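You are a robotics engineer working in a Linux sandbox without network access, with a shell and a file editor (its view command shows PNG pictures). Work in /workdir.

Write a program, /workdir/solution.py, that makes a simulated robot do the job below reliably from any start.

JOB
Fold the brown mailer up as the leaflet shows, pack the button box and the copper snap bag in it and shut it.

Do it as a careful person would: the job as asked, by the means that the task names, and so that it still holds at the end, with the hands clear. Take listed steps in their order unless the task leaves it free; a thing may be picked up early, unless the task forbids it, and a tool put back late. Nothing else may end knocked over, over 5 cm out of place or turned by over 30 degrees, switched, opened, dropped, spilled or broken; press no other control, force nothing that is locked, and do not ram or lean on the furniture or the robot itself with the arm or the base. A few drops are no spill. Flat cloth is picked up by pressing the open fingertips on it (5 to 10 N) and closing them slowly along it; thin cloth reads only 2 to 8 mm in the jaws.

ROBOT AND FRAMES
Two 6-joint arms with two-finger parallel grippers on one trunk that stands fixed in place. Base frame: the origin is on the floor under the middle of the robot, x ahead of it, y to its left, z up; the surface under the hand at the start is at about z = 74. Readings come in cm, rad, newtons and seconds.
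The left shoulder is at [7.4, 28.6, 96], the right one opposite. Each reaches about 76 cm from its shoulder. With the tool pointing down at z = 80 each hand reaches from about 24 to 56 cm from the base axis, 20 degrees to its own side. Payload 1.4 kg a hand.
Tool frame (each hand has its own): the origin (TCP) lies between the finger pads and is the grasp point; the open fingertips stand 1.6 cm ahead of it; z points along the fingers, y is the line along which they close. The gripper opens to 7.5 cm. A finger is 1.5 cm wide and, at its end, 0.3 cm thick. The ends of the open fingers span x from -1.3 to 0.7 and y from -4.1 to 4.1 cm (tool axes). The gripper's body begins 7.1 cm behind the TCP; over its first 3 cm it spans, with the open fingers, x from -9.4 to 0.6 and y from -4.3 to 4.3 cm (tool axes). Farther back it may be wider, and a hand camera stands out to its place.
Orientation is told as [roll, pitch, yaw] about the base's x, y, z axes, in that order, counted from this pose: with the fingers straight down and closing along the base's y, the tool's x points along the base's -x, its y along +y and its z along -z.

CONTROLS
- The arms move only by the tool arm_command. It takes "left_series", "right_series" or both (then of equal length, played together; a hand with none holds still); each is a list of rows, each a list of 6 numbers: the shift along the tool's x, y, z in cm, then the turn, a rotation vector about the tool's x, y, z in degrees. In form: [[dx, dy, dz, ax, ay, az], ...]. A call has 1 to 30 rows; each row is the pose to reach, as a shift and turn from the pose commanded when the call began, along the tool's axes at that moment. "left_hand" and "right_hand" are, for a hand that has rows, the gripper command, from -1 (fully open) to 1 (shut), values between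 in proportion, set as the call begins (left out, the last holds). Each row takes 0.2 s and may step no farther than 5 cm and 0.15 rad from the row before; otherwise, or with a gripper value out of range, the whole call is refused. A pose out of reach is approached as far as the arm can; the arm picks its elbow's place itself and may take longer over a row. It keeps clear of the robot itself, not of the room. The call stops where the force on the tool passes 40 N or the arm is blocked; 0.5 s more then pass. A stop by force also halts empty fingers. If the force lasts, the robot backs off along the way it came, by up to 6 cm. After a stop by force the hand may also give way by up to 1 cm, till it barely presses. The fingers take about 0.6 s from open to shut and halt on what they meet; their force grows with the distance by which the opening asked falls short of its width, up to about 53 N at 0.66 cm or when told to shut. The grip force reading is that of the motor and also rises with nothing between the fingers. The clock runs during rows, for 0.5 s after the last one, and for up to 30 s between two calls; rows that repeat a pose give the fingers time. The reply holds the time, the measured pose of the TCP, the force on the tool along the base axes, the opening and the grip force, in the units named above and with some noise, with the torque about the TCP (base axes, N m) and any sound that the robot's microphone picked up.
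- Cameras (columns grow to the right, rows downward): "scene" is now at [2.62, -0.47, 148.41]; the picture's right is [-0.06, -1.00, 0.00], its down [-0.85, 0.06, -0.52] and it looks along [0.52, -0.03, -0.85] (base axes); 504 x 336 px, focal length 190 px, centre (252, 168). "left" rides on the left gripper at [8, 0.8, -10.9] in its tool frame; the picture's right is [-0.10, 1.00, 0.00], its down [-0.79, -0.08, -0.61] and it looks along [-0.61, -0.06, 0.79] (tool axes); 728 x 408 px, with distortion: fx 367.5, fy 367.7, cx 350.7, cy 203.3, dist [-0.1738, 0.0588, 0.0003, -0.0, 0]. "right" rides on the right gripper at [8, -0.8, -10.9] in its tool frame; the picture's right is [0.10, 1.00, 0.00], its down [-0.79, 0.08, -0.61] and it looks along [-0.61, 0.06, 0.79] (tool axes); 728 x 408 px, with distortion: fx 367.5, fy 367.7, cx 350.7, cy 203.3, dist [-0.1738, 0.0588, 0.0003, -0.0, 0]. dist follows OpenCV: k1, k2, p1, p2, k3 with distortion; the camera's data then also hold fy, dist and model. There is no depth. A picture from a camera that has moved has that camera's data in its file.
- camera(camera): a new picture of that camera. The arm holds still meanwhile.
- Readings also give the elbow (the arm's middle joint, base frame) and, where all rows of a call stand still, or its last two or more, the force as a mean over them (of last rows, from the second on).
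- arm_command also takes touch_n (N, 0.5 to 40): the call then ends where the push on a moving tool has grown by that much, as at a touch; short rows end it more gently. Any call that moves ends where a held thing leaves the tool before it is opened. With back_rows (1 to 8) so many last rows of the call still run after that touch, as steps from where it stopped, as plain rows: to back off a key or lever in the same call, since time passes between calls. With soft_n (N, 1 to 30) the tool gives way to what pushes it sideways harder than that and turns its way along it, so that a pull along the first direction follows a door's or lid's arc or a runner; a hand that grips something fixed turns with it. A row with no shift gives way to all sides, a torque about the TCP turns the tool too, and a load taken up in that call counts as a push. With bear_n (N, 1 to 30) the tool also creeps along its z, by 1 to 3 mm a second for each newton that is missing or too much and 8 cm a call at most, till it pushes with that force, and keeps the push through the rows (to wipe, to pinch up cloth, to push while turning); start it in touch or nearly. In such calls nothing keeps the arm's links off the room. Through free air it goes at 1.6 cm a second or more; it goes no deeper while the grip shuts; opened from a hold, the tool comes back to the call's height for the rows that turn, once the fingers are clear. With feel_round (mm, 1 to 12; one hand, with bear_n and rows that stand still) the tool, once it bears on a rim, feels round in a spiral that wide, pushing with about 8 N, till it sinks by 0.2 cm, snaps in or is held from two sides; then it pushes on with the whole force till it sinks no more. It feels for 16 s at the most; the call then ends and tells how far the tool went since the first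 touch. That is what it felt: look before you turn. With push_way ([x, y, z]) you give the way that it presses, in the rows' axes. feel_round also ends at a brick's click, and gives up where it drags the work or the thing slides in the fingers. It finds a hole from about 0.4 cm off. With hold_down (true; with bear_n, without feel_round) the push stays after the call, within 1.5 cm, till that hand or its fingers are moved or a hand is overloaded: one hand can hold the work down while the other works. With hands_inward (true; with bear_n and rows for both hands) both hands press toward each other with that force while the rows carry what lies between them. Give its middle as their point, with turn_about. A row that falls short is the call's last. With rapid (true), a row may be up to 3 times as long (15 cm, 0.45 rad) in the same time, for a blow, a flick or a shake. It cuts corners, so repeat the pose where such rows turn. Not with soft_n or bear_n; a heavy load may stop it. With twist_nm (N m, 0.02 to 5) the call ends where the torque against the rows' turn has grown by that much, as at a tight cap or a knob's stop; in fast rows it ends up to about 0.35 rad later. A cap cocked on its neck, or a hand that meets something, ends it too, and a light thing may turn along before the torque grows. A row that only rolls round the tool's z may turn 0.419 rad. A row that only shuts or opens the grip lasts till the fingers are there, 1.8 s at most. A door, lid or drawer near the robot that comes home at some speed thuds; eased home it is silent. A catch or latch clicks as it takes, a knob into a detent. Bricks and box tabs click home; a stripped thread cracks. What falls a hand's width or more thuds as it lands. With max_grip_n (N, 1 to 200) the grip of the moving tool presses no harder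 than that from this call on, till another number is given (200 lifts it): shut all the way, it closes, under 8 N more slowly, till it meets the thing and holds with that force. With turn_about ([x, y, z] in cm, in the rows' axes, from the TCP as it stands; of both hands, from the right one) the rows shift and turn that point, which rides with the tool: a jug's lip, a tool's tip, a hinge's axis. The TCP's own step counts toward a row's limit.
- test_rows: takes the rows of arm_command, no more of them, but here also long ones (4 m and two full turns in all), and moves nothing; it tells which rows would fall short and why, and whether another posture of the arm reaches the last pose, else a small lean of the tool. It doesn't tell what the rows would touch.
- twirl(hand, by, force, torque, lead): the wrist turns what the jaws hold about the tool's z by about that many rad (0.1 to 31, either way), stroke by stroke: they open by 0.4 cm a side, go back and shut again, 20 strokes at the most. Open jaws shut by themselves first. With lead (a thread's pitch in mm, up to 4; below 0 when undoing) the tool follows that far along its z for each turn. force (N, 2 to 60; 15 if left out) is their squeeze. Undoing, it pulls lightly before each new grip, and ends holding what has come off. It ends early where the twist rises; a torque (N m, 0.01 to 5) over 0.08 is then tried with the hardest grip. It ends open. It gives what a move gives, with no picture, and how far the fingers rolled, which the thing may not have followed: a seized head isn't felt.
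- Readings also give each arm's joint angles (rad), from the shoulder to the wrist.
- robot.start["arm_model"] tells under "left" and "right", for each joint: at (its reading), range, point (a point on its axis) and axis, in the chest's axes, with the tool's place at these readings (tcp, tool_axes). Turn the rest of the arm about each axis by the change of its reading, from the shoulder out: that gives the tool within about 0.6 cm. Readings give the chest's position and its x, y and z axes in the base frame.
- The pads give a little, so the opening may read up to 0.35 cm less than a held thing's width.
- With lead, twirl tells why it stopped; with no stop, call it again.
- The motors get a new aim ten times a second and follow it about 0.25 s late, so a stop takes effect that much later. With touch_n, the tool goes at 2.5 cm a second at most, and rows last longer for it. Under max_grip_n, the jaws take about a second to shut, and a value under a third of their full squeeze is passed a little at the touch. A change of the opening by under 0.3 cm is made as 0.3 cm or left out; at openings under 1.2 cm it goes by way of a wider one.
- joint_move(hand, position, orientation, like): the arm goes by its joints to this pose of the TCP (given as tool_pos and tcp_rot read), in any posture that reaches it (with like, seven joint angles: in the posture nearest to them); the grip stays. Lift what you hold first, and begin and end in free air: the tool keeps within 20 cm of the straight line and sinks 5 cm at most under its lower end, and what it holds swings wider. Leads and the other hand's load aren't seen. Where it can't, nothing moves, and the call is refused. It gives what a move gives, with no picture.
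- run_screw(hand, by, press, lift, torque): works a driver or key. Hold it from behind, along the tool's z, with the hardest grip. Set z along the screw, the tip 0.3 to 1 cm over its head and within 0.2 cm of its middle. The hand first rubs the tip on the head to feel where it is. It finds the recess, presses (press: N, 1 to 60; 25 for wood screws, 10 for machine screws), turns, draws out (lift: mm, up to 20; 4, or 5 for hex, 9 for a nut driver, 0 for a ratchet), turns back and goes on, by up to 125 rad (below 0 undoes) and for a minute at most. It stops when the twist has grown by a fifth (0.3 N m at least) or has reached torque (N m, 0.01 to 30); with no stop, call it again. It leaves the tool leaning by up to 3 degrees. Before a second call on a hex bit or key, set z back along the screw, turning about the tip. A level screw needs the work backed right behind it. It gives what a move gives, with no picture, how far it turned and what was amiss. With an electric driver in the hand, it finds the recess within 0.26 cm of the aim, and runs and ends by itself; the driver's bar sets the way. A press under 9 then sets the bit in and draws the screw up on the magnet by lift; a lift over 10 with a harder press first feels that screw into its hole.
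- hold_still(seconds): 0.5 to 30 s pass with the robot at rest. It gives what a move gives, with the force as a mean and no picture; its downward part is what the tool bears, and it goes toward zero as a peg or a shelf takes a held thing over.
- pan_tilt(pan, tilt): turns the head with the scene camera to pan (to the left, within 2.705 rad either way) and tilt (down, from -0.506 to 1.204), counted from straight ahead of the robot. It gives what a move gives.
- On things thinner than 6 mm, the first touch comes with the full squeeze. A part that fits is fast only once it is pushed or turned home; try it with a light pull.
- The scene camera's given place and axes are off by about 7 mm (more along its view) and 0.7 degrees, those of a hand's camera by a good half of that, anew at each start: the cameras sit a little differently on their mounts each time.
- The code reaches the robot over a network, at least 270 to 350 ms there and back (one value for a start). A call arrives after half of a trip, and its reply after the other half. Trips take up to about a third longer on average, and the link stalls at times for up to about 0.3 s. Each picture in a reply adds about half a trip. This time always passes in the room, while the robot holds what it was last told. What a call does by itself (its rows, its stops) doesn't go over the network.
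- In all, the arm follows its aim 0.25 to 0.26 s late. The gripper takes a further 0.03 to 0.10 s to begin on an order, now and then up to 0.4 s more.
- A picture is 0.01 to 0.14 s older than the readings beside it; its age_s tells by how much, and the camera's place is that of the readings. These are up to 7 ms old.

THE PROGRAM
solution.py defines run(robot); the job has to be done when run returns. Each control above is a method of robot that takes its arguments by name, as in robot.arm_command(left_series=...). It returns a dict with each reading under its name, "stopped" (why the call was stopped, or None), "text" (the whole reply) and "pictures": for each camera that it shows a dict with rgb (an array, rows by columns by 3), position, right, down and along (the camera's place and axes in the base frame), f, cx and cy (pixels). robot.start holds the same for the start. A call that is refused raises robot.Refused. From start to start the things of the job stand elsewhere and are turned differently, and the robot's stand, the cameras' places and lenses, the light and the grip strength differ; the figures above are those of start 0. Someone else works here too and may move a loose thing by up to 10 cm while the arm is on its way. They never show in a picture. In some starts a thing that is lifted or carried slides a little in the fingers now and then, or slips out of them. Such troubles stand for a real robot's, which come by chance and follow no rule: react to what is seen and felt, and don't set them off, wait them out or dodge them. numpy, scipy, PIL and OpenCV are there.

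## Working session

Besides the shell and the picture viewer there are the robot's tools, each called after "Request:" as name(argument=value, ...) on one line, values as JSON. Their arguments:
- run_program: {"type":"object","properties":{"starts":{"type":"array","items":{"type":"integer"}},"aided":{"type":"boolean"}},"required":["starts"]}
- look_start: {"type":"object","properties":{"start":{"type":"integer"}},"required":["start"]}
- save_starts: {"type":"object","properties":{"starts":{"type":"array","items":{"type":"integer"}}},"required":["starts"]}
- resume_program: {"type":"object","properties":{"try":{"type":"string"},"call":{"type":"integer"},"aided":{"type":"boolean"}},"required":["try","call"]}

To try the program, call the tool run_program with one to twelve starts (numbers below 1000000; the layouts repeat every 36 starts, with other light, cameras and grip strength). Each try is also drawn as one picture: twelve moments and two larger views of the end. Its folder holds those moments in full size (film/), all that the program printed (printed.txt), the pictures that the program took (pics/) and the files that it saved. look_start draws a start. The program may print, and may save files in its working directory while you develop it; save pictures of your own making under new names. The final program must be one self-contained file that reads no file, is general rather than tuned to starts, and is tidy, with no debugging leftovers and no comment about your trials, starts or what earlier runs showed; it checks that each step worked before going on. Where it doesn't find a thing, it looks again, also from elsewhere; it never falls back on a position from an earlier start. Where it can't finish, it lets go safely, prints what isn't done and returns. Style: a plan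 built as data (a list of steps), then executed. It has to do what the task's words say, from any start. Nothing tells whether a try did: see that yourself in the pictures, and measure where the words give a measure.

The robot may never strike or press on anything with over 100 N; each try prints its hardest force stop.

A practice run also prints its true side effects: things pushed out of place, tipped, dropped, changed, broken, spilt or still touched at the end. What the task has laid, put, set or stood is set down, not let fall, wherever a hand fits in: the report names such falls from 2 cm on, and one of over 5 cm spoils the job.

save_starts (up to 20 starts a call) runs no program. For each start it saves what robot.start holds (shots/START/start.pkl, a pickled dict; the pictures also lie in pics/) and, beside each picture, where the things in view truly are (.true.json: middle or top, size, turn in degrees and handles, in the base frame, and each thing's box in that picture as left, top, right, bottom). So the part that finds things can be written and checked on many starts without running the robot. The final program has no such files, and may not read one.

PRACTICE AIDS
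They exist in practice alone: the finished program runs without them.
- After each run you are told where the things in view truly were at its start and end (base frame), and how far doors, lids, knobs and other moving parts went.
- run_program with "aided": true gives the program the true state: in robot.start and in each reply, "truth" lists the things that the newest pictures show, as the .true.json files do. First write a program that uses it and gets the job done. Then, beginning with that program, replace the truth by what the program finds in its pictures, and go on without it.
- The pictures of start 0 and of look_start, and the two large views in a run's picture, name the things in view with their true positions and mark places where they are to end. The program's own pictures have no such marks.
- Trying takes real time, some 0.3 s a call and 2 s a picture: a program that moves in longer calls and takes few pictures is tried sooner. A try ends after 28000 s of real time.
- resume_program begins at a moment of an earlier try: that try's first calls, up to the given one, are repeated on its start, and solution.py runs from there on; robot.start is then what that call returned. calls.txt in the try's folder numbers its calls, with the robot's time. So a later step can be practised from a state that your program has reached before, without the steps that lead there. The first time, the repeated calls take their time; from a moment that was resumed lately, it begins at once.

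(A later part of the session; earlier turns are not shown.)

```bash
cd /workdir; cat src/g_job.py src/h_place.py
```

```text
# ------------------------------------------------------------------------------ looking and moving

LOOKOUT = {hand: sighting(hand, np.array([43, 0, 79]), 25, 10, -50, 45) for hand in HANDS}
LID_LOOKOUT = {hand: sighting(hand, np.array([46, 0, 84]), 20, 20, 10, 35, (-0.55, 0.65)) for hand in HANDS}
CALIBRATION_VIEWS = [(25, 10, -50, 45), (20, 0, -110, 34), (20, 20, -30, 34), (55, 20, 30, 34), (40, 0, 30, 26)]
BLANK_MIDDLE = np.array([0, 6, 0])
ELBOW_ROOM = 47     # how far from the mailer's middle the wrists come down


class Room:
    """The table: its near edge, how far it is clear ahead, the middle of its clear width, and other things on it."""

    def __init__(self, view, own_points):
        self.sheet = sheet = Sheet([50, 0], np.array([35, 75]), 1)
        x, y, _ = sheet.points.T.reshape(3, *sheet.shape)
        hue, free = view.lay(sheet, gaussian_filter(view.hue, 1), view.free)
        own = (cKDTree(own_points[:, :2]).query(sheet.points[:, :2])[0] < 3).reshape(sheet.shape)
        known = (free > 0.5) & ~own
        unlike = np.abs(hue - view.table_hue)
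        wood, other = known & (unlike < 0.11), known & (unlike > 0.16)
        share = lambda part, axis: (wood & part).sum(axis) / ((known & part).sum(axis) + 1)
        self.edge = x[np.argmax(share(np.abs(y) < 40, 1) > 0.6), 0] + 1
        ends = y[0, share((x > self.edge) & (x < self.edge + 35), 0) > 0.5]
        table = (x > self.edge) & (y > ends.min(initial=0)) & (y < ends.max(initial=0))
        clutter = table & other & (x > self.edge + 4)       # the edge may run a little aslant
        self.far = x[((clutter & (np.abs(y) < 25)).sum(1) > 8) & (x[:, 0] > self.edge + 25), 0].min(initial=85)
        left, right = ((s * y)[clutter & (x < 55) & (s * y > 30)].min(initial=ELBOW_ROOM) for s in (1, -1))
        self.middle = np.clip(left - right, -5, 5)
        self.space = distance_transform_edt(np.pad(table & ~other & (free > 0.5), 1))[1:-1, 1:-1]
        self.obstacles = np.vstack([sheet.points[clutter.ravel()] + h * UP for h in range(1, 14, 3)])

    def margin(self, points):
        """How far points keep from the table's edges and from other things."""
        return map_coordinates(self.space, (points[:, :2] - self.sheet.corner).T, order=1)


class Job:
    """What is known of the mailer, the things and the room, and ways to move among them."""

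    def __init__(self, robot):
        self.hands = Hands(robot)
        self.eyes = Eyes(self.hands)
        self.items, self.room, self.load, self.pressed = make_items(), None, None, False
        self.tries = Counter()      # of each step of the present stage

    @property
    def M(self):
        return on_table(*self.eyes.state[STAND])

    @property
    def folds(self):
        return dict(zip(NAMES[1:], self.eyes.state[FOLDS]))

    def height(self, hand):
        """Of the fingertips over the table."""
        return apply(self.hands.true(hand), FINGERTIP * UP)[2] - TABLE

    def obstacles(self, without=None):
        things = [item.points(item.T) for item in self.items if item.T is not None and item is not without]
        return np.vstack([mailer_points(self.M, self.folds), self.room.obstacles, *things])

    def route(self, hand, aim, gap, others):
        """The simplest way through the air that keeps clear of everything, else the clearest."""
        start, tree = self.hands.goal[hand], cKDTree(others)
        load = self.load.points(self.load.in_hand) if self.load and self.load.hand == hand else np.zeros((0, 3))

        def clearance(T):
            points = np.vstack([arm_points(hand, T, gap), apply(T, load)])
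            return min(tree.query(points, distance_upper_bound=4)[0].min(), points[:, 2].min() - TABLE,
                       reach_margin(hand, T) + 3)

        ends = [(end.T[:3, 3], clearance(end.T)) for end in (start, aim)]
        wanted = lambda T: min(3, *(there + 0.25 * np.linalg.norm(T[:3, 3] - at) for at, there in ends)) - 0.4
        halfway = (joints_for(hand, start.T)[0] + joints_for(hand, aim.T)[0]) / 2
        detours = [Aim(forward(hand, halfway + q)) for q in np.random.default_rng(0).normal(0, 0.35, (40, 6))]
        best, direct = (-np.inf, [aim.T]), start.towards(aim, 4)[:-1] if len(load) else []    # a load is kept level
        for vias in (direct, [aim.up(8)], [start.up(8)], [start.up(8), aim.up(8)], [start.back(8), aim.back(8)],
                     [start.up(16), aim.up(16)], [LOOKOUT[hand]], [start.up(8), LOOKOUT[hand], aim.up(8)],
                     *([via, aim.up(6)] for via in detours), *([start.back(6), via, aim.back(6)] for via in detours)):
            if all(reach_margin(hand, via.T) > 0 for via in vias):
                stops = [start, *vias, aim]
                path = [T for a, b in zip(stops, stops[1:]) for T in joint_path(hand, a.T, b.T, 0.09)]
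                slacks = list(itertools.takewhile(lambda s: s > best[0], (clearance(T) - wanted(T) for T in path)))
                if len(slacks) == len(path):
                    best = min(slacks), path
                if best[0] > (0 if len(vias) < 2 else -0.5):
                    break
        return [Aim(T) for T in best[1]]

    def fly(self, aims, gaps=None):
        """Go through free air to Aims in the base frame."""
        paths, hands = {}, self.hands
        for hand, aim in aims.items():
            other = OTHER[hand]
            others = [self.obstacles(self.load), arm_points(other, aims.get(other, hands.goal[other]).T, 4)]
            paths[hand] = self.route(hand, aim, (gaps or {}).get(hand, hands.gap(hand)), np.vstack(others))
        hands.move(paths, gaps, 4.6, 8)
        for hand in aims:
            if hand in hands.adrift or np.linalg.norm((hands.read(hand) - hands.command[hand])[:3, 3]) > 2.5:
                with contextlib.suppress(Trouble):
                    hands.swing_to(hand, hands.command[hand])

    def to(self, hand, aim, gap):
        """Fly to an Aim in the mailer's frame."""
        self.fly({hand: self.M @ aim}, {hand: gap})

    def both(self, paths, gaps=None, **options):
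        """Go through Aims in the mailer's frame, to their end even if the card leaves the fingers."""
        paths = {hand: [self.M @ aim for aim in path] for hand, path in paths.items()}
        if not self.hands.move(paths, gaps, **options):
            self.hands.move({hand: path[-1:] for hand, path in paths.items()}, gaps, **options)

    def do(self, hand, path, gap=None, **options):
        self.both({hand: path}, None if gap is None else {hand: gap}, **options)

    def let_go(self):
        """Set down what is carried, ease the fingers and draw back each hand that is near something."""
        hands, tree = self.hands, cKDTree(self.obstacles())
        for hand in HANDS:
            here = Aim(hands.true(hand))
            if self.load and self.load.hand == hand:
                here = here.up(min(0, TABLE + 2 - here.T[2, 3]))
                self.load.T, self.load = None, None
            if min(tree.query(here.T[:3, 3])[0], here.T[2, 3] - TABLE) < 5:
                gap = {hand: min(7.5, hands.gap(hand) + 2)}
                for path, gaps in (([here], None), ([here] * 3, gap), ([here.back(4), here.back(6).up(4)], None)):
                    with contextlib.suppress(Trouble):
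                        hands.move({hand: path}, gaps, max_grip_n=200 if gaps else 30)

    def find_blank(self):
        """Look for the flat blank with the head, and again with the head and the arms turned elsewhere."""
        for aims, pan, tilt in ((PARKED, 0., 1.), (PARKED, 0.15, 0.9), (RAISED, -0.15, 1.1), (RAISED, 0., 1.)):
            for hand in HANDS:
                self.hands.swing_to(hand, aims[hand].T)
            self.hands.call('pan_tilt', pan=pan, tilt=tilt)
            self.eyes.forget()
            view = self.eyes.take('scene')
            if self.eyes.find_blank(view):
                return view
        raise Trouble('the blank is not to be seen')

    def survey(self):
        """Find the blank, the things and the free table, and learn the errors of the arms and cameras."""
        for _ in range(3):
            view = self.find_blank()
            own = [item.points(item.T) for item in self.items if item.find(view)]
            self.room = Room(view, np.vstack([mailer_points(self.M, {}), *own]))
            middle, learnt = np.clip(apply(self.M, BLANK_MIDDLE), [41, -8, 0], [48, 8, TABLE]), []
            for sight in CALIBRATION_VIEWS:
                self.fly({hand: sighting(hand, middle - 2 * SIDE[hand] * Y, *sight) for hand in HANDS})
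                learnt.append([self.eyes.calibrate(self.eyes.take(hand)) for hand in HANDS])
            before = self.M
            if np.sum(learnt, axis=0).min() >= 3 and self.try_look({}) and self.lies_at(before, 1, 3):
                return
        raise Trouble('the blank was not made out from near, or did not lie still')

    def lies_at(self, goal, shift, turn):
        off = inverse(goal) @ self.M
        return np.linalg.norm(off[:2, 3]) < shift and abs(yaw_of(off)) < turn

    def try_look(self, changes):
        """See where the mailer is now and how far its folds have gone; False if it is not made out."""
        at_lid = 'lid' in changes or any('wing' in name for name in changes) or self.folds['right wing'] > 30
        for aims in (LID_LOOKOUT, LOOKOUT)[::1 if at_lid else -1]:
            self.fly(aims)
            if max(map(self.hands.gap, HANDS)) > 1:
                self.hands.move({hand: [aims[hand]] * 2 for hand in HANDS}, dict.fromkeys(HANDS, 0))
            views = [self.eyes.take(camera) for camera in ('scene', *HANDS)]
            if self.eyes.track(views, changes):
                for item in self.items:
                    if item.T is None and self.folds['left outer'] > ROLLED and not item.packed:
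                        item.packed = item.lies_in(self.M, views)
                return True
        return False

    def look(self, changes):
        if not self.try_look(changes):
            raise Trouble('the mailer is not to be made out')

    def view_beside_mailer(self, camera):
        view = self.eyes.take(camera)
        corners = place_points(state_frames(self.eyes.state), CORNER_OWNER, CORNERS)
        view.hide([corners[CORNER_OWNER == i] for i in range(len(NAMES))], 3)
        return view

    def find(self, item):
        """Look for a thing with the head, the arms out of its way in turn, and then with the hands."""
        for aims, cameras in ((PARKED, ['scene']), (LOOKOUT, ['scene', *HANDS]), (RAISED, ['scene'])):
            self.fly(aims)
            if any(item.find(self.view_beside_mailer(camera)) for camera in cameras):
                return
        raise Trouble(f'the {item.name} is not to be seen')


# ------------------------------------------------------------------------------ placing the mailer

NOTCH, SHOULDER, FRONT_WAIST, BACK_WAIST, THUMB_CUT = np.array([     # hollow corners; where to come down
    [(10, 11.65, 0), (12.3, 12.3, 0)], [(7.9, 21.45, 0), (9.5, 22.6, 0)], [(13.85, -5.95, 0), (15.3, -7.4, 0)],
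    [(13.85, 5.95, 0), (15.3, 7.4, 0)], [(0, -10.8, 0), (0, -13, 0)]])
CAGES = [(a * [s, 1, 1], b * [-s, 1, 1])[::order]
         for a, b in ((FRONT_WAIST, SHOULDER), (FRONT_WAIST, BACK_WAIST), (NOTCH, NOTCH), (THUMB_CUT, SHOULDER))
         for s in (1, -1) for order in (1, -1)]


def sideways(job):
    """The pose in which the front wall lies before one hand and the lid before the other."""
    x = min(max(job.room.edge + 12, 38), job.room.far - 24.5)
    return on_table(x, job.room.middle, 0 if abs(yaw_of(job.M)) < 90 else 180) @ pose(-BLANK_MIDDLE)


def facing(job):
    """The pose for all but the first folds, with the front wall towards the robot."""
    return on_table(43.5, 0.6 * job.room.middle, -90)


def glide(start, goal, pivot, count=16):
    """Poses on the table from one to another, along which the pivot goes straight."""
    a, b, turn = apply(start, pivot), apply(goal, pivot), wrap(yaw_of(goal) - yaw_of(start))
    return [on_table(*(a + (b - a) * k)[:2], yaw_of(start) + turn * k) @ pose(-pivot) for k in np.linspace(0, 1, count)]


def posts(cage, M, corner=0, height=0., down=0., squeeze=0., before=None):
    """Aims that stand the edges of the shut fingers flat on the table, in two corners of the blank.

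    When they come sliding from the pose before, they also push against the table's friction.
    """
    points, aims = [apply(M, spots[corner]) + height * UP for spots in cage], []
    for hand, spots, point, facing in zip(HANDS, cage, points, points[::-1]):
        slide = 0 * UP if before is None else point - apply(before, spots[corner])
        out = (point - arm_base(hand)) * [1, 1, 0]
        lean = np.interp(np.linalg.norm(out), [45, 60], [0, 30])
        camera = SIDE[hand] * cross(out, UP)
        if np.linalg.norm(cage[0][0] - cage[1][0]) < 25:      # so close, the wrists have to lean apart
            out, lean, camera = SIDE[hand] * Y, 15, -X
        aims.append(tip_on(point, unit(out) * sind(lean) - UP * cosd(lean), camera,
                           squeeze * unit(facing - point) + down * (0.6 * slide / (np.linalg.norm(slide) + 0.1) - UP)))
    return aims


def cage_holds(job, cage, M):
    """Whether both hands can stand in these corners, on the table and clear of each other."""
    for corner in (1, 0):
        aims = dict(zip(HANDS, posts(cage, M, corner)))
        if (job.room.margin(apply(M, [spots[corner] for spots in cage])).min() < 1.5
                or min(reach_margin(hand, aim.T) for hand, aim in aims.items()) < 4):
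            return False
    left, right = (arm_points(hand, aim.T, 0) for hand, aim in aims.items())
    return gap_between(left, right) > 5


def plan_drag(job):
    """The pair of corners by which the blank gets farthest towards its place, and its poses on the way."""
    goal = sideways(job)
    shifted = pose(apply(goal, BLANK_MIDDLE) + 4 * X - apply(job.M, BLANK_MIDDLE)) @ job.M
    for end in (goal, shifted):
        poses = glide(job.M, end, BLANK_MIDDLE)
        cage, way = max(((cage, list(itertools.takewhile(lambda M: cage_holds(job, cage, M), poses)))
                         for cage in CAGES), key=lambda option: len(option[1]))
        if len(way) > 3:
            return cage, way
    raise Trouble('the blank cannot be reached from two sides')


def drag_blank(job):
    """Stand two fingertips in hollow corners of the flat blank and slide it between them."""
    cage, way = plan_drag(job)
    first, last = way[0], way[-1]
    go = lambda *stops, **options: job.hands.move(dict(zip(HANDS, zip(*stops))), **options)
    job.fly(dict(zip(HANDS, posts(cage, first, 1, 4))), dict.fromkeys(HANDS, 0))
    go(posts(cage, first, 1, 0.5), posts(cage, first, 1, 0, 4), posts(cage, first, 0, 0, 4, 2),
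       posts(cage, first, 0, 0, 4, 4), shift=0.8)
    go(*(posts(cage, M, 0, 0, 4, 2.5, before) for before, M in zip(way, way[1:])))
    job.eyes.state[STAND] = *last[:2, 3], yaw_of(last)
    go(posts(cage, last, 0, 0, 2), posts(cage, last, 1, 0.5), posts(cage, last, 1, 5))


def turn_box(job, goal):
    """Slide the box by its standing front wall, as far towards a pose as one grip goes."""
    poses, options = glide(job.M, goal, 0 * UP), []
    behind = mailer_points(np.eye(4), job.folds)
    behind = cKDTree(behind[behind[:, 1] > 2])

    def room(hand, M, grip):
        arm = np.vstack([arm_points(hand, M @ aim.T, 3) for aim in (grip, grip.up(6))])
        clear = behind.query(apply(inverse(M), arm))[0].min()
        return min(reach_margin(hand, M @ grip.T), reach_margin(hand, M @ grip.up(6).T) + 4, 4 * clear - 4)

    for hand, way, u, lean in itertools.product(HANDS, (1, -1), (-4, 4), (0, 8, 16, 25, -15)):
        z = -UP * cosd(lean) - way * X * sind(lean)
        grip = tip_aim([u, -HALF_WIDTH - 3.5 * cosd(job.folds['front']), 3.6], z, way * X)
        margins = list(itertools.takewhile(lambda margin: margin > 6, (room(hand, M, grip) for M in poses)))
        before_lid = apply(inverse(job.M), LOOKOUT[hand].T[:3, 3])[1] < 10
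        ease = min(margins, default=0) - abs(lean) / 5
        options.append((before_lid and len(margins) > 3, len(margins), ease, hand, grip))
    _, count, _, hand, grip = max(options, key=lambda option: option[:3])
    if count < 3:
        raise Trouble('the front wall is out of reach')
    job.fly({OTHER[hand]: PARKED[OTHER[hand]], hand: job.M @ grip.up(6)}, {hand: 3})
    job.do(hand, [grip])
    job.do(hand, [grip] * 3, 0, max_grip_n=200)
    job.do(hand, [inverse(job.M) @ M @ grip.up(0.2) for M in poses[:count]])
    job.eyes.state[STAND] = *poses[count - 1][:2, 3], yaw_of(poses[count - 1])
    job.do(hand, [grip])
    job.do(hand, [grip] * 2, 3)
    job.do(hand, [grip.up(7)], shift=2.5)


def lay_sideways(job):
    if job.folds['front'] > 60:
        turn_box(job, sideways(job))
    else:
        drag_blank(job)


def turn_to_face(job):
    turn_box(job, facing(job))
```

```bash
cd /workdir; cat src/i_walls.py src/j_pack.py
```

```text
# ------------------------------------------------------------------------------- folding the walls

def across(d, x, pitch=0):
    """Maker of Aims for work on a flap that points along d, with the tool's x along the crease.

    A fingertip (at offset from the tool's middle, outwards) comes to r along d, height w and `along`
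    the crease; the tool leans outwards by lean and pushes with force (along d, upwards, along x).
    """
    outwards = np.sign(cross(UP, x) @ d)

    def aim(r, w, lean, offset=0., along=0., force=(0, 0, 0)):
        z = -d * sind(lean) - UP * cosd(lean)
        return tip_aim(d * r + UP * w + x * along, z * cosd(pitch) - x * sind(pitch), x * cosd(pitch) + z * sind(pitch),
                       outwards * offset, np.column_stack([d, UP, x])[:, :len(force)] @ force)
    return aim


def end_flap(job, way):
    """The hand and the Aim maker for the lid's end (way 1) or the front's (-1) of a sideways blank."""
    sense = np.sign(job.M[0, 0])
    return 'left' if sense * way > 0 else 'right', across(way * Y, -sense * X)


def lift_flap(job, name):
    """Pin the card behind a crease with one finger and lever the flap's edge up with the other."""
    way, hinge, edge, along = {'tuck': (1, TUCK_CREASE, TUCK_EDGE, 2.5), 'front': (-1, HALF_WIDTH, FRONT_EDGE, 3)}[name]
    hand, at = end_flap(job, way)
    reach, height = (edge - hinge) * polar(max(job.folds[name], 0))
    r = hinge + reach - 6.85

    def pinning(lean, gap, outer_push=0):
        inner = at(r, CARD, lean, gap / 2, along, (0, -12))
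        outer = at(r + gap, 0, lean, -gap / 2, along, (0, -outer_push))
        return Aim(inner.T, inner.wrench + outer.wrench)

    top = next((lean for lean in range(-42, -20, 3) if reach_margin(hand, job.M @ pinning(lean, 6).T) > 8), -21)
    job.to(hand, at(r, 3 + height, 2.3, 3.75, along), 7.5)
    job.do(hand, [at(r, CARD, 2.3, 3.75, along), pinning(2.3, 7.5, 4)], shift=1)
    job.do(hand, [pinning(2.6, 6.6, 4)] * 9, reach - 0.45, max_grip_n=15)
    job.do(hand, [pinning(top, 6.3)] * 5, turn=8.4)
    job.do(hand, [at(r, CARD, top, 3.75, along)], 7.5, max_grip_n=200)
    job.do(hand, [at(r, 2, top + 5, 3.75, along), at(r, 7, 0, 3.75, along)], shift=2.5)


def swing(at, radii, angles, moment, lean=55, along=0.):
    """Aims that push the front or back wall round its crease with this moment (N cm)."""
    return [at(*[HALF_WIDTH, 0.15] + r * polar(k) + 0.25 * polar(k - 90), lean, 0, along, moment / r * polar(k + 90))
            for r, k in np.broadcast(radii, angles)]


def swing_front_then_back(job, one, front, two, back, hold_front):
    """Pin the bottom and swing the front wall over; held down by it, swing the back wall by the lid and then alone."""
    flat = job.folds['back'] < 25
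    r, lean = (2.5, 55) if flat else (1, 0)
    job.to(two, back(r + 3.7 * sind(lean), 6.5, lean), 0)
    job.do(two, [back(r, 1.3, lean), back(r, 0.44, lean), back(r, 0.44, lean, force=(0, -12))], shift=1.2)
    job.to(one, front(14, 7, 55, 0, 2.3), 0)
    job.do(one, [front(12.5, 0.6, 55, 0, 2.3), front(9.9, 0.6, 55, 0, 2.3)], shift=1.2)
    job.do(one, swing(front, 4.8, range(15, 91, 15), 13, along=2.3) + swing(front, 4.8, (105, 120, 135), 15, along=2.3))
    job.do(one, [hold_front])
    if flat:
        job.do(two, [back(r, 0.5, lean), back(5, 4, 55), back(29, 7, 55), back(28.3, 2.5, 55)], shift=2.5)
        job.do(two, [back(28, 0.6, 55), back(24.4, 0.6, 55)], shift=1.2)
        job.do(two, swing(back, [19.2, 19, 18.7, 18.4], [12, 24, 36, 48], 12)
               + swing(back, [18.2, 18, 17.7, 17.4, 17.2], [62, 76, 88, 100, 110], 14))
        job.hands.wait(4)
        job.do(two, swing(back, [17.5, 18, 19, 21, 22], [100, 85, 70, 58, 45], 0) + [back(22, 5, 58)], shift=3)
    else:
        job.do(two, [back(r, 0.5, lean), back(r, 9, lean)], shift=2.5)
        job.to(two, back(22, 5, 58), 0)
    job.do(two, swing(back, 5.3, [25], 0, 58) + swing(back, 5.3, range(40, 101, 15), 14)
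           + swing(back, 5.3, [112, 125, 138], 16))


def raise_front_and_back(job):
    """Fold the front and back walls far over, so that they spring back to upright."""
    (one, front), (two, back) = end_flap(job, -1), end_flap(job, 1)
    stiff = 1 if job.folds['front'] < STANDING else 0.5     # a crease that has been folded before gives more easily
    front_down = lambda force, k=143: front(*[HALF_WIDTH, 0.15] + 4.6 * polar(k), 62, 0, 2.3, stiff * np.array(force))
    back_down = lambda force: back(*[HALF_WIDTH, 0.15] + 5.1 * polar(143), 62, 0, 0, force)
    if job.folds['back'] < STANDING:
        swing_front_then_back(job, one, front, two, back, front_down((-6, -12), 138))
    else:
        job.fly({one: job.M @ front(14, 7, 55, 0, 2.3), two: job.M @ back(14, 5, 55)}, dict.fromkeys(HANDS, 0))
        job.both({one: swing(front, 4.8, range(45, 136, 15), 12, along=2.3),
                  two: swing(back, 5.3, range(45, 136, 15), 12)})
    job.do(two, [back_down((-7, -14))])
    job.hands.wait(8)
    job.both({one: [front_down((-9, -20))], two: [back_down((-9, -20))]})
    job.hands.wait(8)
    job.both({one: [front_down((-2, -3))], two: [back_down((-2, -3))]})
    returning = [137, 120, 105, 90, 75]
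    job.both({one: swing(front, 4.8, returning, 0, along=2.3) + [front(14, 9, 55)],
              two: swing(back, 5.3, returning, 0) + [back(14, 9, 55)]})


def from_side(hand, lean):
    """The tool's z and x for a hand that leans to its own side of the facing box, camera outwards."""
    return np.array([-SIDE[hand] * sind(lean), 0, -cosd(lean)]), SIDE[hand] * X


@contextlib.contextmanager
def holding(job, hand, leaning, upright, approach=9):
    """Take a panel between the fingers as it leans, and meanwhile hold it upright and push it down."""
    job.to(hand, leaning.back(approach), 3.6)
    job.do(hand, [Aim(leaning.T), Aim(upright.T)], shift=2)
    job.do(hand, [Aim(upright.T)] * 3, 0, max_grip_n=200)
    job.do(hand, [upright])
    yield upright
    job.do(hand, [Aim(upright.T)])
    job.do(hand, [Aim(upright.T)] * 2, 3)
    job.do(hand, [upright.back(9)], shift=2.5)


def holding_front_wall(job, hand):
    grip = tip_aim([4 * SIDE[hand], -HALF_WIDTH, 4.5], *from_side(hand, 45), 0, -10 * UP)
    return holding(job, hand, pose(-4.8 * cosd(job.folds['front']) * Y) @ grip, grip, 7)


def holding_lid(job, hand, push, behind=0.):
    """This also keeps the back wall upright, and so its ears low enough for a side wall to roll over them."""
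    grip = tip_aim([6.3 * SIDE[hand], HALF_WIDTH, 10], *from_side(hand, 70), 0, -push * UP)
    lean = 6.2 * cosd(job.folds['back']) + 4.5 * cosd(job.folds['back'] + job.folds['lid'])
    return holding(job, hand, pose(lean * Y) @ grip, pose(behind * Y) @ grip, 10)


def fold_ear(job, hand, wall):
    """Swing an ear far in, while the other hand holds its wall."""
    way, v, lean, last_pitch = {'front': (1, 5.4, 50, 22), 'back': (-1, 5.55, 58, 34)}[wall]    # clear of the wing
    start = min(-18, job.folds[f'{hand} {wall} ear'] - 12)

    def at(k, moment=0., radius=3.7, w=2.4):
        side = across(SIDE[hand] * X, -Y, np.interp(k, [90, 147], [22, last_pitch]))
        r, along = [EAR_CREASE, v] + radius * polar(-k) + (0.3 + 0.65 * abs(cosd(k))) * polar(90 - k)
        return side(r, w, lean, 0, way * along, moment / radius * np.array([-sind(k), 0, -way * cosd(k)]))

    with holding_front_wall(job, OTHER[hand]) if wall == 'front' else holding_lid(job, OTHER[hand], 7, 0.6):
        job.to(hand, at(start, 0, 6.5, 7), 0)
        job.do(hand, [at(start, 0, 6), at(start)], shift=2)
        job.do(hand, [at(k, 4) for k in np.linspace(start + 18, 147, 10)])
        job.hands.wait(5)
        job.do(hand, [at(k) for k in np.linspace(147, 75, 5)] + [pose([5.3 * SIDE[hand], 0, 0]) @ at(75, w=5)], shift=2)


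def crease_side(job, hand):
    """Tip the box to get a finger under a side wall, stand the wall up and bend its inner part level."""
    side, holder, hinge = across(SIDE[hand] * X, -Y, 22), OTHER[hand], np.array([HALF_LENGTH, 0.15])

    def at(wall, inner, moment=8., radius=2.6):
        arm = radius * polar(wall + inner)
        point = 6.1 * polar(wall) + 0.67 * polar(wall + 0.8 * inner) + arm + 0.45 * polar(wall + inner - 90)
        lever = point if wall < 90 else arm
        return side(*hinge + point, 55, 0, 1, moment * lever[::-1] * [-1, 1] / (lever @ lever))

    with holding_lid(job, holder, 7) as grip:
        job.to(hand, side(25, 7, 55, 0, 1), 0)
        job.do(holder, [about(SIDE[holder] * HALF_LENGTH * X, SIDE[holder] * Y, 6) @ Aim(grip.T)])
        job.do(hand, [side(23.5, 0.8, 55, 0, 1), side(20.3, 0.8, 55, 0, 1)], shift=1.2)
        job.do(holder, [grip])
        job.do(hand, [at(wall, 15, 8, np.interp(wall, [24, 72], [4.5, 2.6])) for wall in range(0, 86, 12)]
               + [at(91, inner) for inner in (15, 35, 55, 75, 92)])
        job.hands.wait(3)
        job.do(hand, [at(90, 80, 0), at(75, 70, 0), at(60, 60, 0), at(45, 40, 0), side(21, 12, 55, 0, 1)], shift=2.5)


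def roll_side(job, hand):
    """Stand a side wall up with one finger and pinch its inner part down with the other until it clicks."""
    side, start, clicks = across(SIDE[hand] * X, -Y, 31), job.folds[f'{hand} outer'], job.hands.clicks

    def behind(wall, lean, radius=4.8, push=0., back=0.):
        point = [HALF_LENGTH, 0.15] + radius * polar(wall) + 0.2 * polar(wall - 90) + back * polar(90 - lean)
        return side(*point, lean, -2.5, 0.8, push * polar(wall + 90))

    def astride(lean, gap, depth=3.):
        return side(*[9, 6.3] - depth * polar(90 - lean), lean, -gap / 2, 0.8)

    with holding_lid(job, OTHER[hand], 7):
        job.to(hand, behind(start - 8, 126 - start, back=6), 5)
        job.do(hand, [behind(start - 8, 126 - start)]
               + [behind(wall, 118 - wall, push=2) for wall in np.linspace(start, 91, 5)])
        job.do(hand, [behind(91, 0, 4.6, 1), astride(-16, 5, 1.8)])
        for gap, depth in ((3.8, 2.6), (2.8, 3)):
            job.do(hand, [astride(-16, gap, depth)] * 2, gap)
        job.do(hand, [astride(-16, 1.9)] * 4, 0, max_grip_n=25)
        for force in (35, 200, 200):
            if job.hands.clicks == clicks:
                job.do(hand, [astride(0, 1)] * 3, 0, max_grip_n=force)
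                job.do(hand, [astride(-20, 2)] * 2, 0, max_grip_n=25)
        job.do(hand, [astride(-8, 1.5)] * 2, 3, max_grip_n=200)
        job.do(hand, [astride(-8, 1.5, -5)], shift=2.5)


# ------------------------------------------------------------------------------------------ packing

PACKING_PITCH = 33      # the gripper's body then keeps off the open lid, and its camera off the front wall


def busy_ground(job):
    """Points on the table that the mailer is yet to sweep over, or that the hands come down on."""
    first, second, upright = sideways(job), facing(job), {'front': 90, 'back': 90}
    points = [mailer_points(M, job.folds)[::7] for M in glide(job.M, first, BLANK_MIDDLE)]
    points += [mailer_points(M, upright)[::7] for M in glide(first, second, 0 * UP)]
    points += [apply(first, grid(range(-7, 8), range(-22, 37), [0])),
               apply(second, grid(range(-32, 33), range(-6, 3), [0]))]
    return cKDTree(np.vstack(points)[:, :2])


def grasp_at(T, heading, pitch=PACKING_PITCH, roll=0):
    """Aim for the jaws round a thing that lies at T; heading counts from its long side."""
    R = rot(UP, heading) @ rot(X, roll) @ rot(Y, -pitch)
    return T @ tip_on((0.15 + 3 * abs(sind(roll))) * UP, R @ -UP, R @ -X)


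def grasp_room(job, item, aim):
    """How well a grasp can be reached, and how clear it keeps of the table, the room and the box; good above 0."""
    way = [aim.back(d).T for d in (0, 3.5, 7)]
    margin = min(reach_margin(item.hand, T) for T in way) - 4
    if margin < 0:
        return margin
    body, card = np.vstack(arm_parts(item.hand, aim.T, 7.5)[2:]), mailer_points(job.M, job.folds)[::3]
    swept = np.vstack([arm_points(item.hand, T, 7.5) for T in way])
    return min(margin / 4, body[:, 2].min() - TABLE - 1, gap_between(body, job.room.obstacles) - 1.5,
               2 * gap_between(swept, card[card[:, 2] > TABLE + 1]) - 5)


def packing_grasp(job, item, T):
    """The better of the two grasps by which a thing can go straight into the box: its room and its angles."""
    return max((grasp_room(job, item, grasp_at(T, heading)), heading, PACKING_PITCH, 0) for heading in (0, 180))


def any_grasp(job, item):
    options = itertools.product((0, 180), (0, -10, 10, -20, 20), (PACKING_PITCH, 15, 0, -15, -30, 40, 45), (0, -15, 15))
    return max((min(grasp_room(job, item, grasp_at(item.T, end + skew, pitch, roll)), 1.5) - abs(skew) / 20
                - abs(pitch - PACKING_PITCH) / 100 - abs(roll) / 10, end + skew, pitch, roll)
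               for end, skew, pitch, roll in options)


def lies_ready(job, item):
    return item.T is not None and packing_grasp(job, item, item.T)[0] > -0.5


def lies_clear(job, item):
    return item.moved or item.T is not None and busy_ground(job).query(item.points(item.T)[:, :2])[0].min() > 1.5


def overhead(item):
    """The steepest view of a thing that its hand can get."""
    headings = [yaw_of(frame(UP, item.T[:3, 3] - arm_base(item.hand))) + turn for turn in (0, -40, 40, -80, 80)]
    aims = [pose(item.T[:3, 3], rot(UP, heading)) @ sighting(item.hand, UP, 0, pitch, 0, distance)
            for pitch in (0, 10, 20, 30) for distance in (31, 25) for heading in headings]
    return max(aims, key=lambda aim: min(reach_margin(item.hand, aim.T), 4))


def pick_up(job, item, choose, least):
    """Look from above and once more from just behind, then take the thing across its width; gives the angles."""
    hand, hands = item.hand, job.hands
    for _ in range(4):
        job.fly({hand: overhead(item)}, {hand: 7.5})
        T, score = item.seek(job.view_beside_mailer(hand), item.T[:3, 3], 5, 6)
        if score < item.likeness - 0.1:
            job.find(item)
            continue
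        item.T = T
        room, *angles = choose()
        if room < least:
            raise Trouble(f'the {item.name} cannot be taken as it lies')
        grasp = grasp_at(item.T, *angles)
        job.fly({hand: grasp.back(7)})
        T, score = item.seek(job.view_beside_mailer(hand), item.T[:3, 3], 3, 6)
        if score > item.likeness - 0.2 and np.linalg.norm(apply(T, item.core * X) - apply(item.T, item.core * X)) < 1.5:
            break
    else:
        raise Trouble(f'the {item.name} was not made out from near')
    hands.move({hand: [grasp.back(4), grasp]}, shift=1.2)
    hands.move({hand: [grasp] * 6}, {hand: 0}, max_grip_n=18)
    item.gripped = True
    if not item.gaps[0] < hands.gap(hand) < item.gaps[1]:
        raise Trouble(f'the {item.name} is not in the jaws')
    item.in_hand = inverse(grasp.T) @ item.T @ pose(0 * UP, rot(UP, angles[0] - 180 * round(angles[0] / 180)))
    job.load = item
    return angles


def carry(job, item, path, **options):
    """Move a held thing through Aims in the base frame."""
    if not job.hands.move({item.hand: path}, **options) or job.hands.gap(item.hand) < item.gaps[0]:
        job.load, item.T = None, None
        raise Trouble(f'the {item.name} slipped out')


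def set_down(job, item, aim, opening):
    hand, hands = item.hand, job.hands
    carry(job, item, [Aim(aim.T, np.r_[-UP, 0, 0, 0])], shift=0.8)
    job.load, item.T = None, aim.T @ item.in_hand
    hands.move({hand: [aim] * 3}, {hand: opening}, max_grip_n=200)


def move_aside(job, item):
    """Put a thing on the nearest free spot, pointing at the arm so that it is easy to take again."""
    if item.T is None:
        return job.find(item)
    busy, base = busy_ground(job), arm_base(item.hand)
    spots = grid(range(26, 62, 2), -SIDE[item.hand] * np.arange(14, 52, 2), [TABLE])

    def worth(spot):
        T = on_table(*spot[:2], yaw_of(frame(UP, spot - base)))
        points = item.points(T)
        clear = min(busy.query(points[:, :2])[0].min() - 3, job.room.margin(points).min() - 4, 0)
        handy = min(0, packing_grasp(job, item, T)[0] - 1)
        return 30 * (clear + handy) - np.linalg.norm(spot - item.T[:3, 3]), yaw_of(T)

    spot = max(spots, key=worth)
    heading, *lean = pick_up(job, item, lambda: any_grasp(job, item), -4)
    place = grasp_at(on_table(*spot[:2], worth(spot)[1]), 0, *lean)
    carry(job, item, [grasp_at(item.T, heading, *lean).up(1.2), place.up(1.2)], shift=2)
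    set_down(job, item, place, 7.5)
    job.hands.move({item.hand: [place.back(7)]}, shift=2)
    item.moved = True


def pack(job, item):
    """Carry a thing low to the side of the box, lift it in and set it down against the back wall."""
    hand = item.hand

    def at(u, v, height, raised=0.):
        tilt = rot(Y, -3 * SIDE[hand]) @ rot(X, raised) @ rot(UP, 90)
        return job.M @ grasp_at(pose([u, v, CARD + 0.2 + height], tilt), 0)

    u, beside = item.berth, 18 * SIDE[hand]
    angles = pick_up(job, item, lambda: packing_grasp(job, item, item.T), -1)
    carry(job, item, [grasp_at(item.T, *angles).up(4)])
    carry(job, item, job.route(hand, at(beside, -1, 4, 6), item.gaps[1], job.obstacles(item)), shift=3, turn=6)
    carry(job, item, [at(beside, -1, 8.5, 6), at(u, -1, 8.5, 6)], shift=2.5)
    carry(job, item, [at(u, 0.35, 7, 6), at(u, 0.45, 4, 4), at(u, 0.45, 1), at(u, 0.9, 0.3)], shift=1)
    set_down(job, item, at(u, 0.9, 0), item.gaps[1] + 0.5)
    job.hands.move({hand: [at(u, 0.45, 3), at(u, -1, 7, 6), at(u, -2.5, 10, 6)]}, shift=1.2)
    item.T = None
```

```bash
cd /workdir; cat src/k_lid.py src/l_plan.py; ./mk.sh "USE_TRUTH = 'x'"; cat dev/sum.py
```

```text
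# --------------------------------------------------------------------------------- shutting the lid

RIDDEN = 10.5      # the fingers come lower than this unless a wing has caught on a wall


def pushing(hand, lean, pitch):
    """The tool's z and x for a hand that leans to its own side and points ahead, camera to the robot."""
    z = from_side(hand, lean)[0]
    return z * cosd(pitch) + Y * sind(pitch), z * sind(pitch) - Y * cosd(pitch)


def upwards(k):
    """Direction that leans from the vertical towards the front wall by k."""
    return np.array([0, -sind(k), cosd(k)])


def push_wing(job, hand):
    """Swing a wing so far over that it springs back to just inside the wall; farther if it fell short before."""
    s, angle = SIDE[hand], job.folds[f'{hand} wing']
    far = {'left': 172, 'right': 161}[hand] + (min(25, 1.7 * (95 - angle)) if angle > 60 else 0)

    def at(k, moment=0., radius=4.1, w=11.8):
        along, normal = np.array([s * cosd(k), -sind(k), 0]), np.array([-s * sind(k), -cosd(k), 0])
        point = [s * WING_CREASE, 5.25, w] + radius * along - (0.3 + 0.6 * abs(cosd(k))) * normal
        return tip_aim(point, *pushing(hand, 72, np.interp(k, [0, 150], [8, 42])), 0, moment / radius * normal)

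    job.to(hand, at(-20, 0, 8, 15), 0)
    job.do(hand, [at(-20, 0, 7), at(-20)], shift=2)
    job.do(hand, [at(k, 7) for k in np.linspace(0, far, 13)])
    job.hands.wait(5)
    job.do(hand, [at(k) for k in np.linspace(150, 80, 6)] + [at(40, 0, 8)], shift=2.5)


def holding_tuck(job, hand):
    crease, u = LID_HINGE + LID_DEPTH * UP, 4.3 * SIDE[hand] * X
    upright = about(crease, X, job.folds['tuck']) @ tip_aim(crease + u + 2.9 * UP, *from_side(hand, 60)).T
    grip = Aim(upright, np.r_[-3 * UP, cross(crease + u - upright[:3, 3], -3 * UP)])
    return holding(job, hand, about(LID_HINGE, X, job.folds['lid']) @ grip, grip)


def fold_wing(job, hand):
    """The other hand holds the lid or, if its own wing is already in the way, the tuck flap."""
    holder = OTHER[hand]
    with holding_tuck(job, holder) if job.folds[f'{holder} wing'] > 30 else holding_lid(job, holder, 5):
        push_wing(job, hand)


def fold_tuck(job):
    def at(k, moment=0., radius=4.3, u=3., higher=0.):
        point = LID_HINGE + [u, 0, LID_DEPTH + higher] + radius * upwards(k)
        return tip_aim(point - (0.45 + 0.3 * abs(cosd(k))) * upwards(k + 90),
                       *pushing('right', 62, np.interp(k, [0, 130], [8, 44])), 0, moment / radius * upwards(k + 90))

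    with holding_lid(job, 'left', 5):
        job.to('right', at(-10, u=12, higher=6), 0)
        job.do('right', [at(-10, higher=4), at(-10)], shift=2)
        for start in (10, 45):      # the first push only softens the crease
            job.do('right', [at(k, 13.5) for k in np.linspace(start, 103, 8)])
            job.hands.wait(5)
            job.do('right', [at(80, 6), at(60), at(35)], shift=2.5)
        job.do('right', [at(35, u=12, higher=3)], shift=2.5)


def shut_lid(job):
    """Ride the lid down with the fingers astride its end, the front one keeping the tuck flap bent."""
    hand, hinge = 'right', LID_HINGE + 2 * X

    def finger(point, lean, offset, force):
        z = -upwards(lean) * cosd(28) - X * sind(28)
        return tip_aim(point, z, X, offset * np.sign(frame(z, X)[1, 1]), force)

    def on_tuck(lid, tuck, lean, gap, force=(0, 0, 0), radius=3.7):
        point = hinge + LID_DEPTH * upwards(lid) + radius * upwards(lid + tuck) + 0.2 * upwards(lid + tuck - 90)
        return finger(point, lean, -gap / 2, force)

    def on_top(lid, lean, force=0., off=0.2):
        point = hinge + (LID_DEPTH - 2.8) * upwards(lid) + off * upwards(lid - 90)
        return finger(point, lean, 1.95, force * upwards(lid + 90))

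    def riding(lid):
        weight = 15.5 / (LID_DEPTH * sind(lid) + 3.6 * sind(lid + 112))
        return on_tuck(lid, 112, np.interp(lid, [8, 30, 70], [-3, 2, 34]), 3.9, (0, 0.3, -weight), 3.6)

    start = on_tuck(job.folds['lid'], max(job.folds['tuck'], 60), 10, 4.6)
    job.to(hand, pose([0, 0.5, 4]) @ Aim(start.T), 4.6)
    job.do(hand, [start], shift=2)
    job.do(hand, [on_tuck(6, tuck, np.interp(tuck, [60, 110], [10, 0]), 4.6,
                          np.interp(tuck, [60, 100], [0.55, 3.65]) * upwards(tuck + 96))
                  for tuck in range(70, 111, 10)])
    bending = 3.9 * upwards(210)
    job.do(hand, [on_tuck(8, 112, -3, 3.9, bending + (1.31 - bending @ upwards(98)) * upwards(98), 3.6)] * 2, 3.9)
    job.do(hand, [riding(lid) for lid in (15, 22, 30, 38, 46, 55, 62, 66, 70)])
    if job.height(hand) > RIDDEN:
        job.do(hand, [riding(lid) for lid in (55, 38, 22)] + [Aim(start.T), start.up(5)])
        raise Trouble('the lid caught on a wall')
    job.do(hand, [on_top(72, 15, 2), on_top(74, 5, 2), on_top(80, 5, 3), on_top(85, 5, 3), on_top(90, 5, 8)])
    job.hands.wait(8)
    job.do(hand, [on_top(90, 5, 0, 6)], shift=2)


def press_lid(job):
    at = lambda w, force=0.: tip_on(np.array([0, -3, 6.4 + w]), *from_side('right', 20), -force * UP)
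    job.to('right', at(5), 0)
    job.do('right', [at(1)])
    job.do('right', [at(0), at(0, 10)], shift=0.4)
    job.hands.wait(4)
    job.pressed = job.height('right') < 6.9
    job.do('right', [at(0), at(5)])


# ----------------------------------------------------------------------------------------- the plan

LIFTED, STANDING, UPRIGHT, EAR_IN, SIDE_BENT, WING_IN, TUCK_BENT = 13, 65, 80, 75, 30, 89, 50
TRIES = 6

Step = namedtuple('Step', 'what act done changes')


def make_plan(job):
    """Stages of steps.  In a stage the first step not done is taken, until the last one is done."""
    def past(least, *names):
        return lambda: all(job.folds[name] > least for name in names)

    def either(*tests):
        return lambda: any(test() for test in tests)

    def placing(what, act, goal, shift, turn):
        def done():
            leeway = max(1, job.tries[what] / 2.5)      # what does not get better has to do
            return job.lies_at(goal(job), shift * leeway, turn * leeway)
        return step(what, act, done, {})

    def step(what, act, done, changes=None, *arguments):
        return Step(what, lambda: act(job, *arguments), done, changes)

    def for_item(what, act, done, item, changes=None):
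        return step(what.format(item.name), act, lambda: done(job, item), changes, item)

    def turning(shift, turn):
        return placing('turn the box to face the robot', turn_to_face, facing, shift, turn)

    plan = [[*(for_item('move the {} out of the way', move_aside, lies_clear, item) for item in job.items),
             placing('lay the blank sideways', lay_sideways, sideways, 3.5, 12)],
            [placing('lay the blank sideways', lay_sideways, sideways, 4.5, 15),
             step('lift the tuck flap', lift_flap, either(past(LIFTED, 'tuck'), past(25, 'back')),
                  {'tuck': 18}, 'tuck'),
             step('lift the front wall', lift_flap, past(LIFTED, 'front'), {'front': 18}, 'front'),
             step('fold the front and back walls up', raise_front_and_back, past(UPRIGHT, 'front', 'back'),
                  {'front': 88, 'back': 87, **{name: -10 for name in NAMES if 'ear' in name}})]]
    for hand, wall in itertools.product(HANDS, ('front', 'back')):
        ear = f'{hand} {wall} ear'
        plan.append([turning(2, 4), step(f'fold the {ear} in', fold_ear, past(EAR_IN, ear), {ear: 84}, hand, wall)])
    for hand in HANDS[::-1]:
        outer, top, inner = f'{hand} outer', f'{hand} top', f'{hand} inner'
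        plan.append([turning(3, 6),
                     step(f'fold the {hand} wall up', crease_side, past(SIDE_BENT, outer), {outer: 49, top: 49}, hand),
                     step(f'roll the {hand} wall in', roll_side, past(ROLLED, outer),
                          {outer: 90, top: 90, inner: 90}, hand)])
    for item in job.items:
        plan.append([turning(3, 6),
                     for_item('lay the {} ready', move_aside, lies_ready, item),
                     for_item('pack the {}', pack, lambda job, item: item.packed, item, changes={})])
    shut = {'lid': 90, 'tuck': 89}
    plan.append([turning(4.5, 8),
                 step('fold the right wing', fold_wing, past(WING_IN, 'right wing'), {'right wing': 94}, 'right'),
                 step('fold the tuck flap', fold_tuck, either(past(TUCK_BENT, 'tuck'), past(30, 'left wing')),
                      {'tuck': 55}),
                 step('fold the left wing', fold_wing, past(WING_IN, 'left wing'), {'left wing': 92}, 'left'),
                 step('shut the lid', shut_lid, past(75, 'lid'), shut)])
    plan.append([step('press the lid home', press_lid, lambda: job.pressed and job.folds['lid'] > 85, shut)])
    return plan


def take_step(job, step):
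    print(step.what)
    try:
        step.act()
    except Trouble as trouble:
        print(f'  {trouble}')
        job.let_go()
    if step.changes is not None:
        job.look(step.changes)


def run_stage(job, stage):
    job.tries.clear()
    while not stage[-1].done():
        step = next(step for step in stage if not step.done())
        job.tries[step.what] += 1
        if job.tries[step.what] > TRIES:
            raise Trouble(f'could not {step.what}')
        take_step(job, step)


def run(robot):
    job = Job(robot)
    plan = make_plan(job)
    try:
        job.survey()
        while plan:
            run_stage(job, plan[0])
            plan.pop(0)
    except Trouble as trouble:
        print(f'Stopped: {trouble}.  Not done: {"; ".join(stage[-1].what for stage in plan)}.')
        job.let_go()
    else:
        print('The mailer is folded, packed and shut.')
import glob,re,sys,collections
for f in sorted(glob.glob(f'/workdir/runs/{sys.argv[1]}_*/steps.txt')):
    L=[re.match(r'\[(\d+)\] ([^:]*): ([-\d ]*)(.*)',l).groups() for l in open(f)]
    c=collections.Counter(l[1] for l in L)
    print(f[23:26],'ears',*[l[2].strip() for l in L if 'ear' in l[1]],'wings',*[l[2].strip() for l in L if 'wing' in l[1]],'|',*[f'{k}x{n};' for k,n in c.items() if n>1+(k[:4] in('lift','turn'))],*[f'[{l[0]}]'+re.sub(r'off \S+|\{.*\}','',l[3]).strip() for l in L if re.sub(r'off \S+|\{.*\}','',l[3]).strip()])
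```

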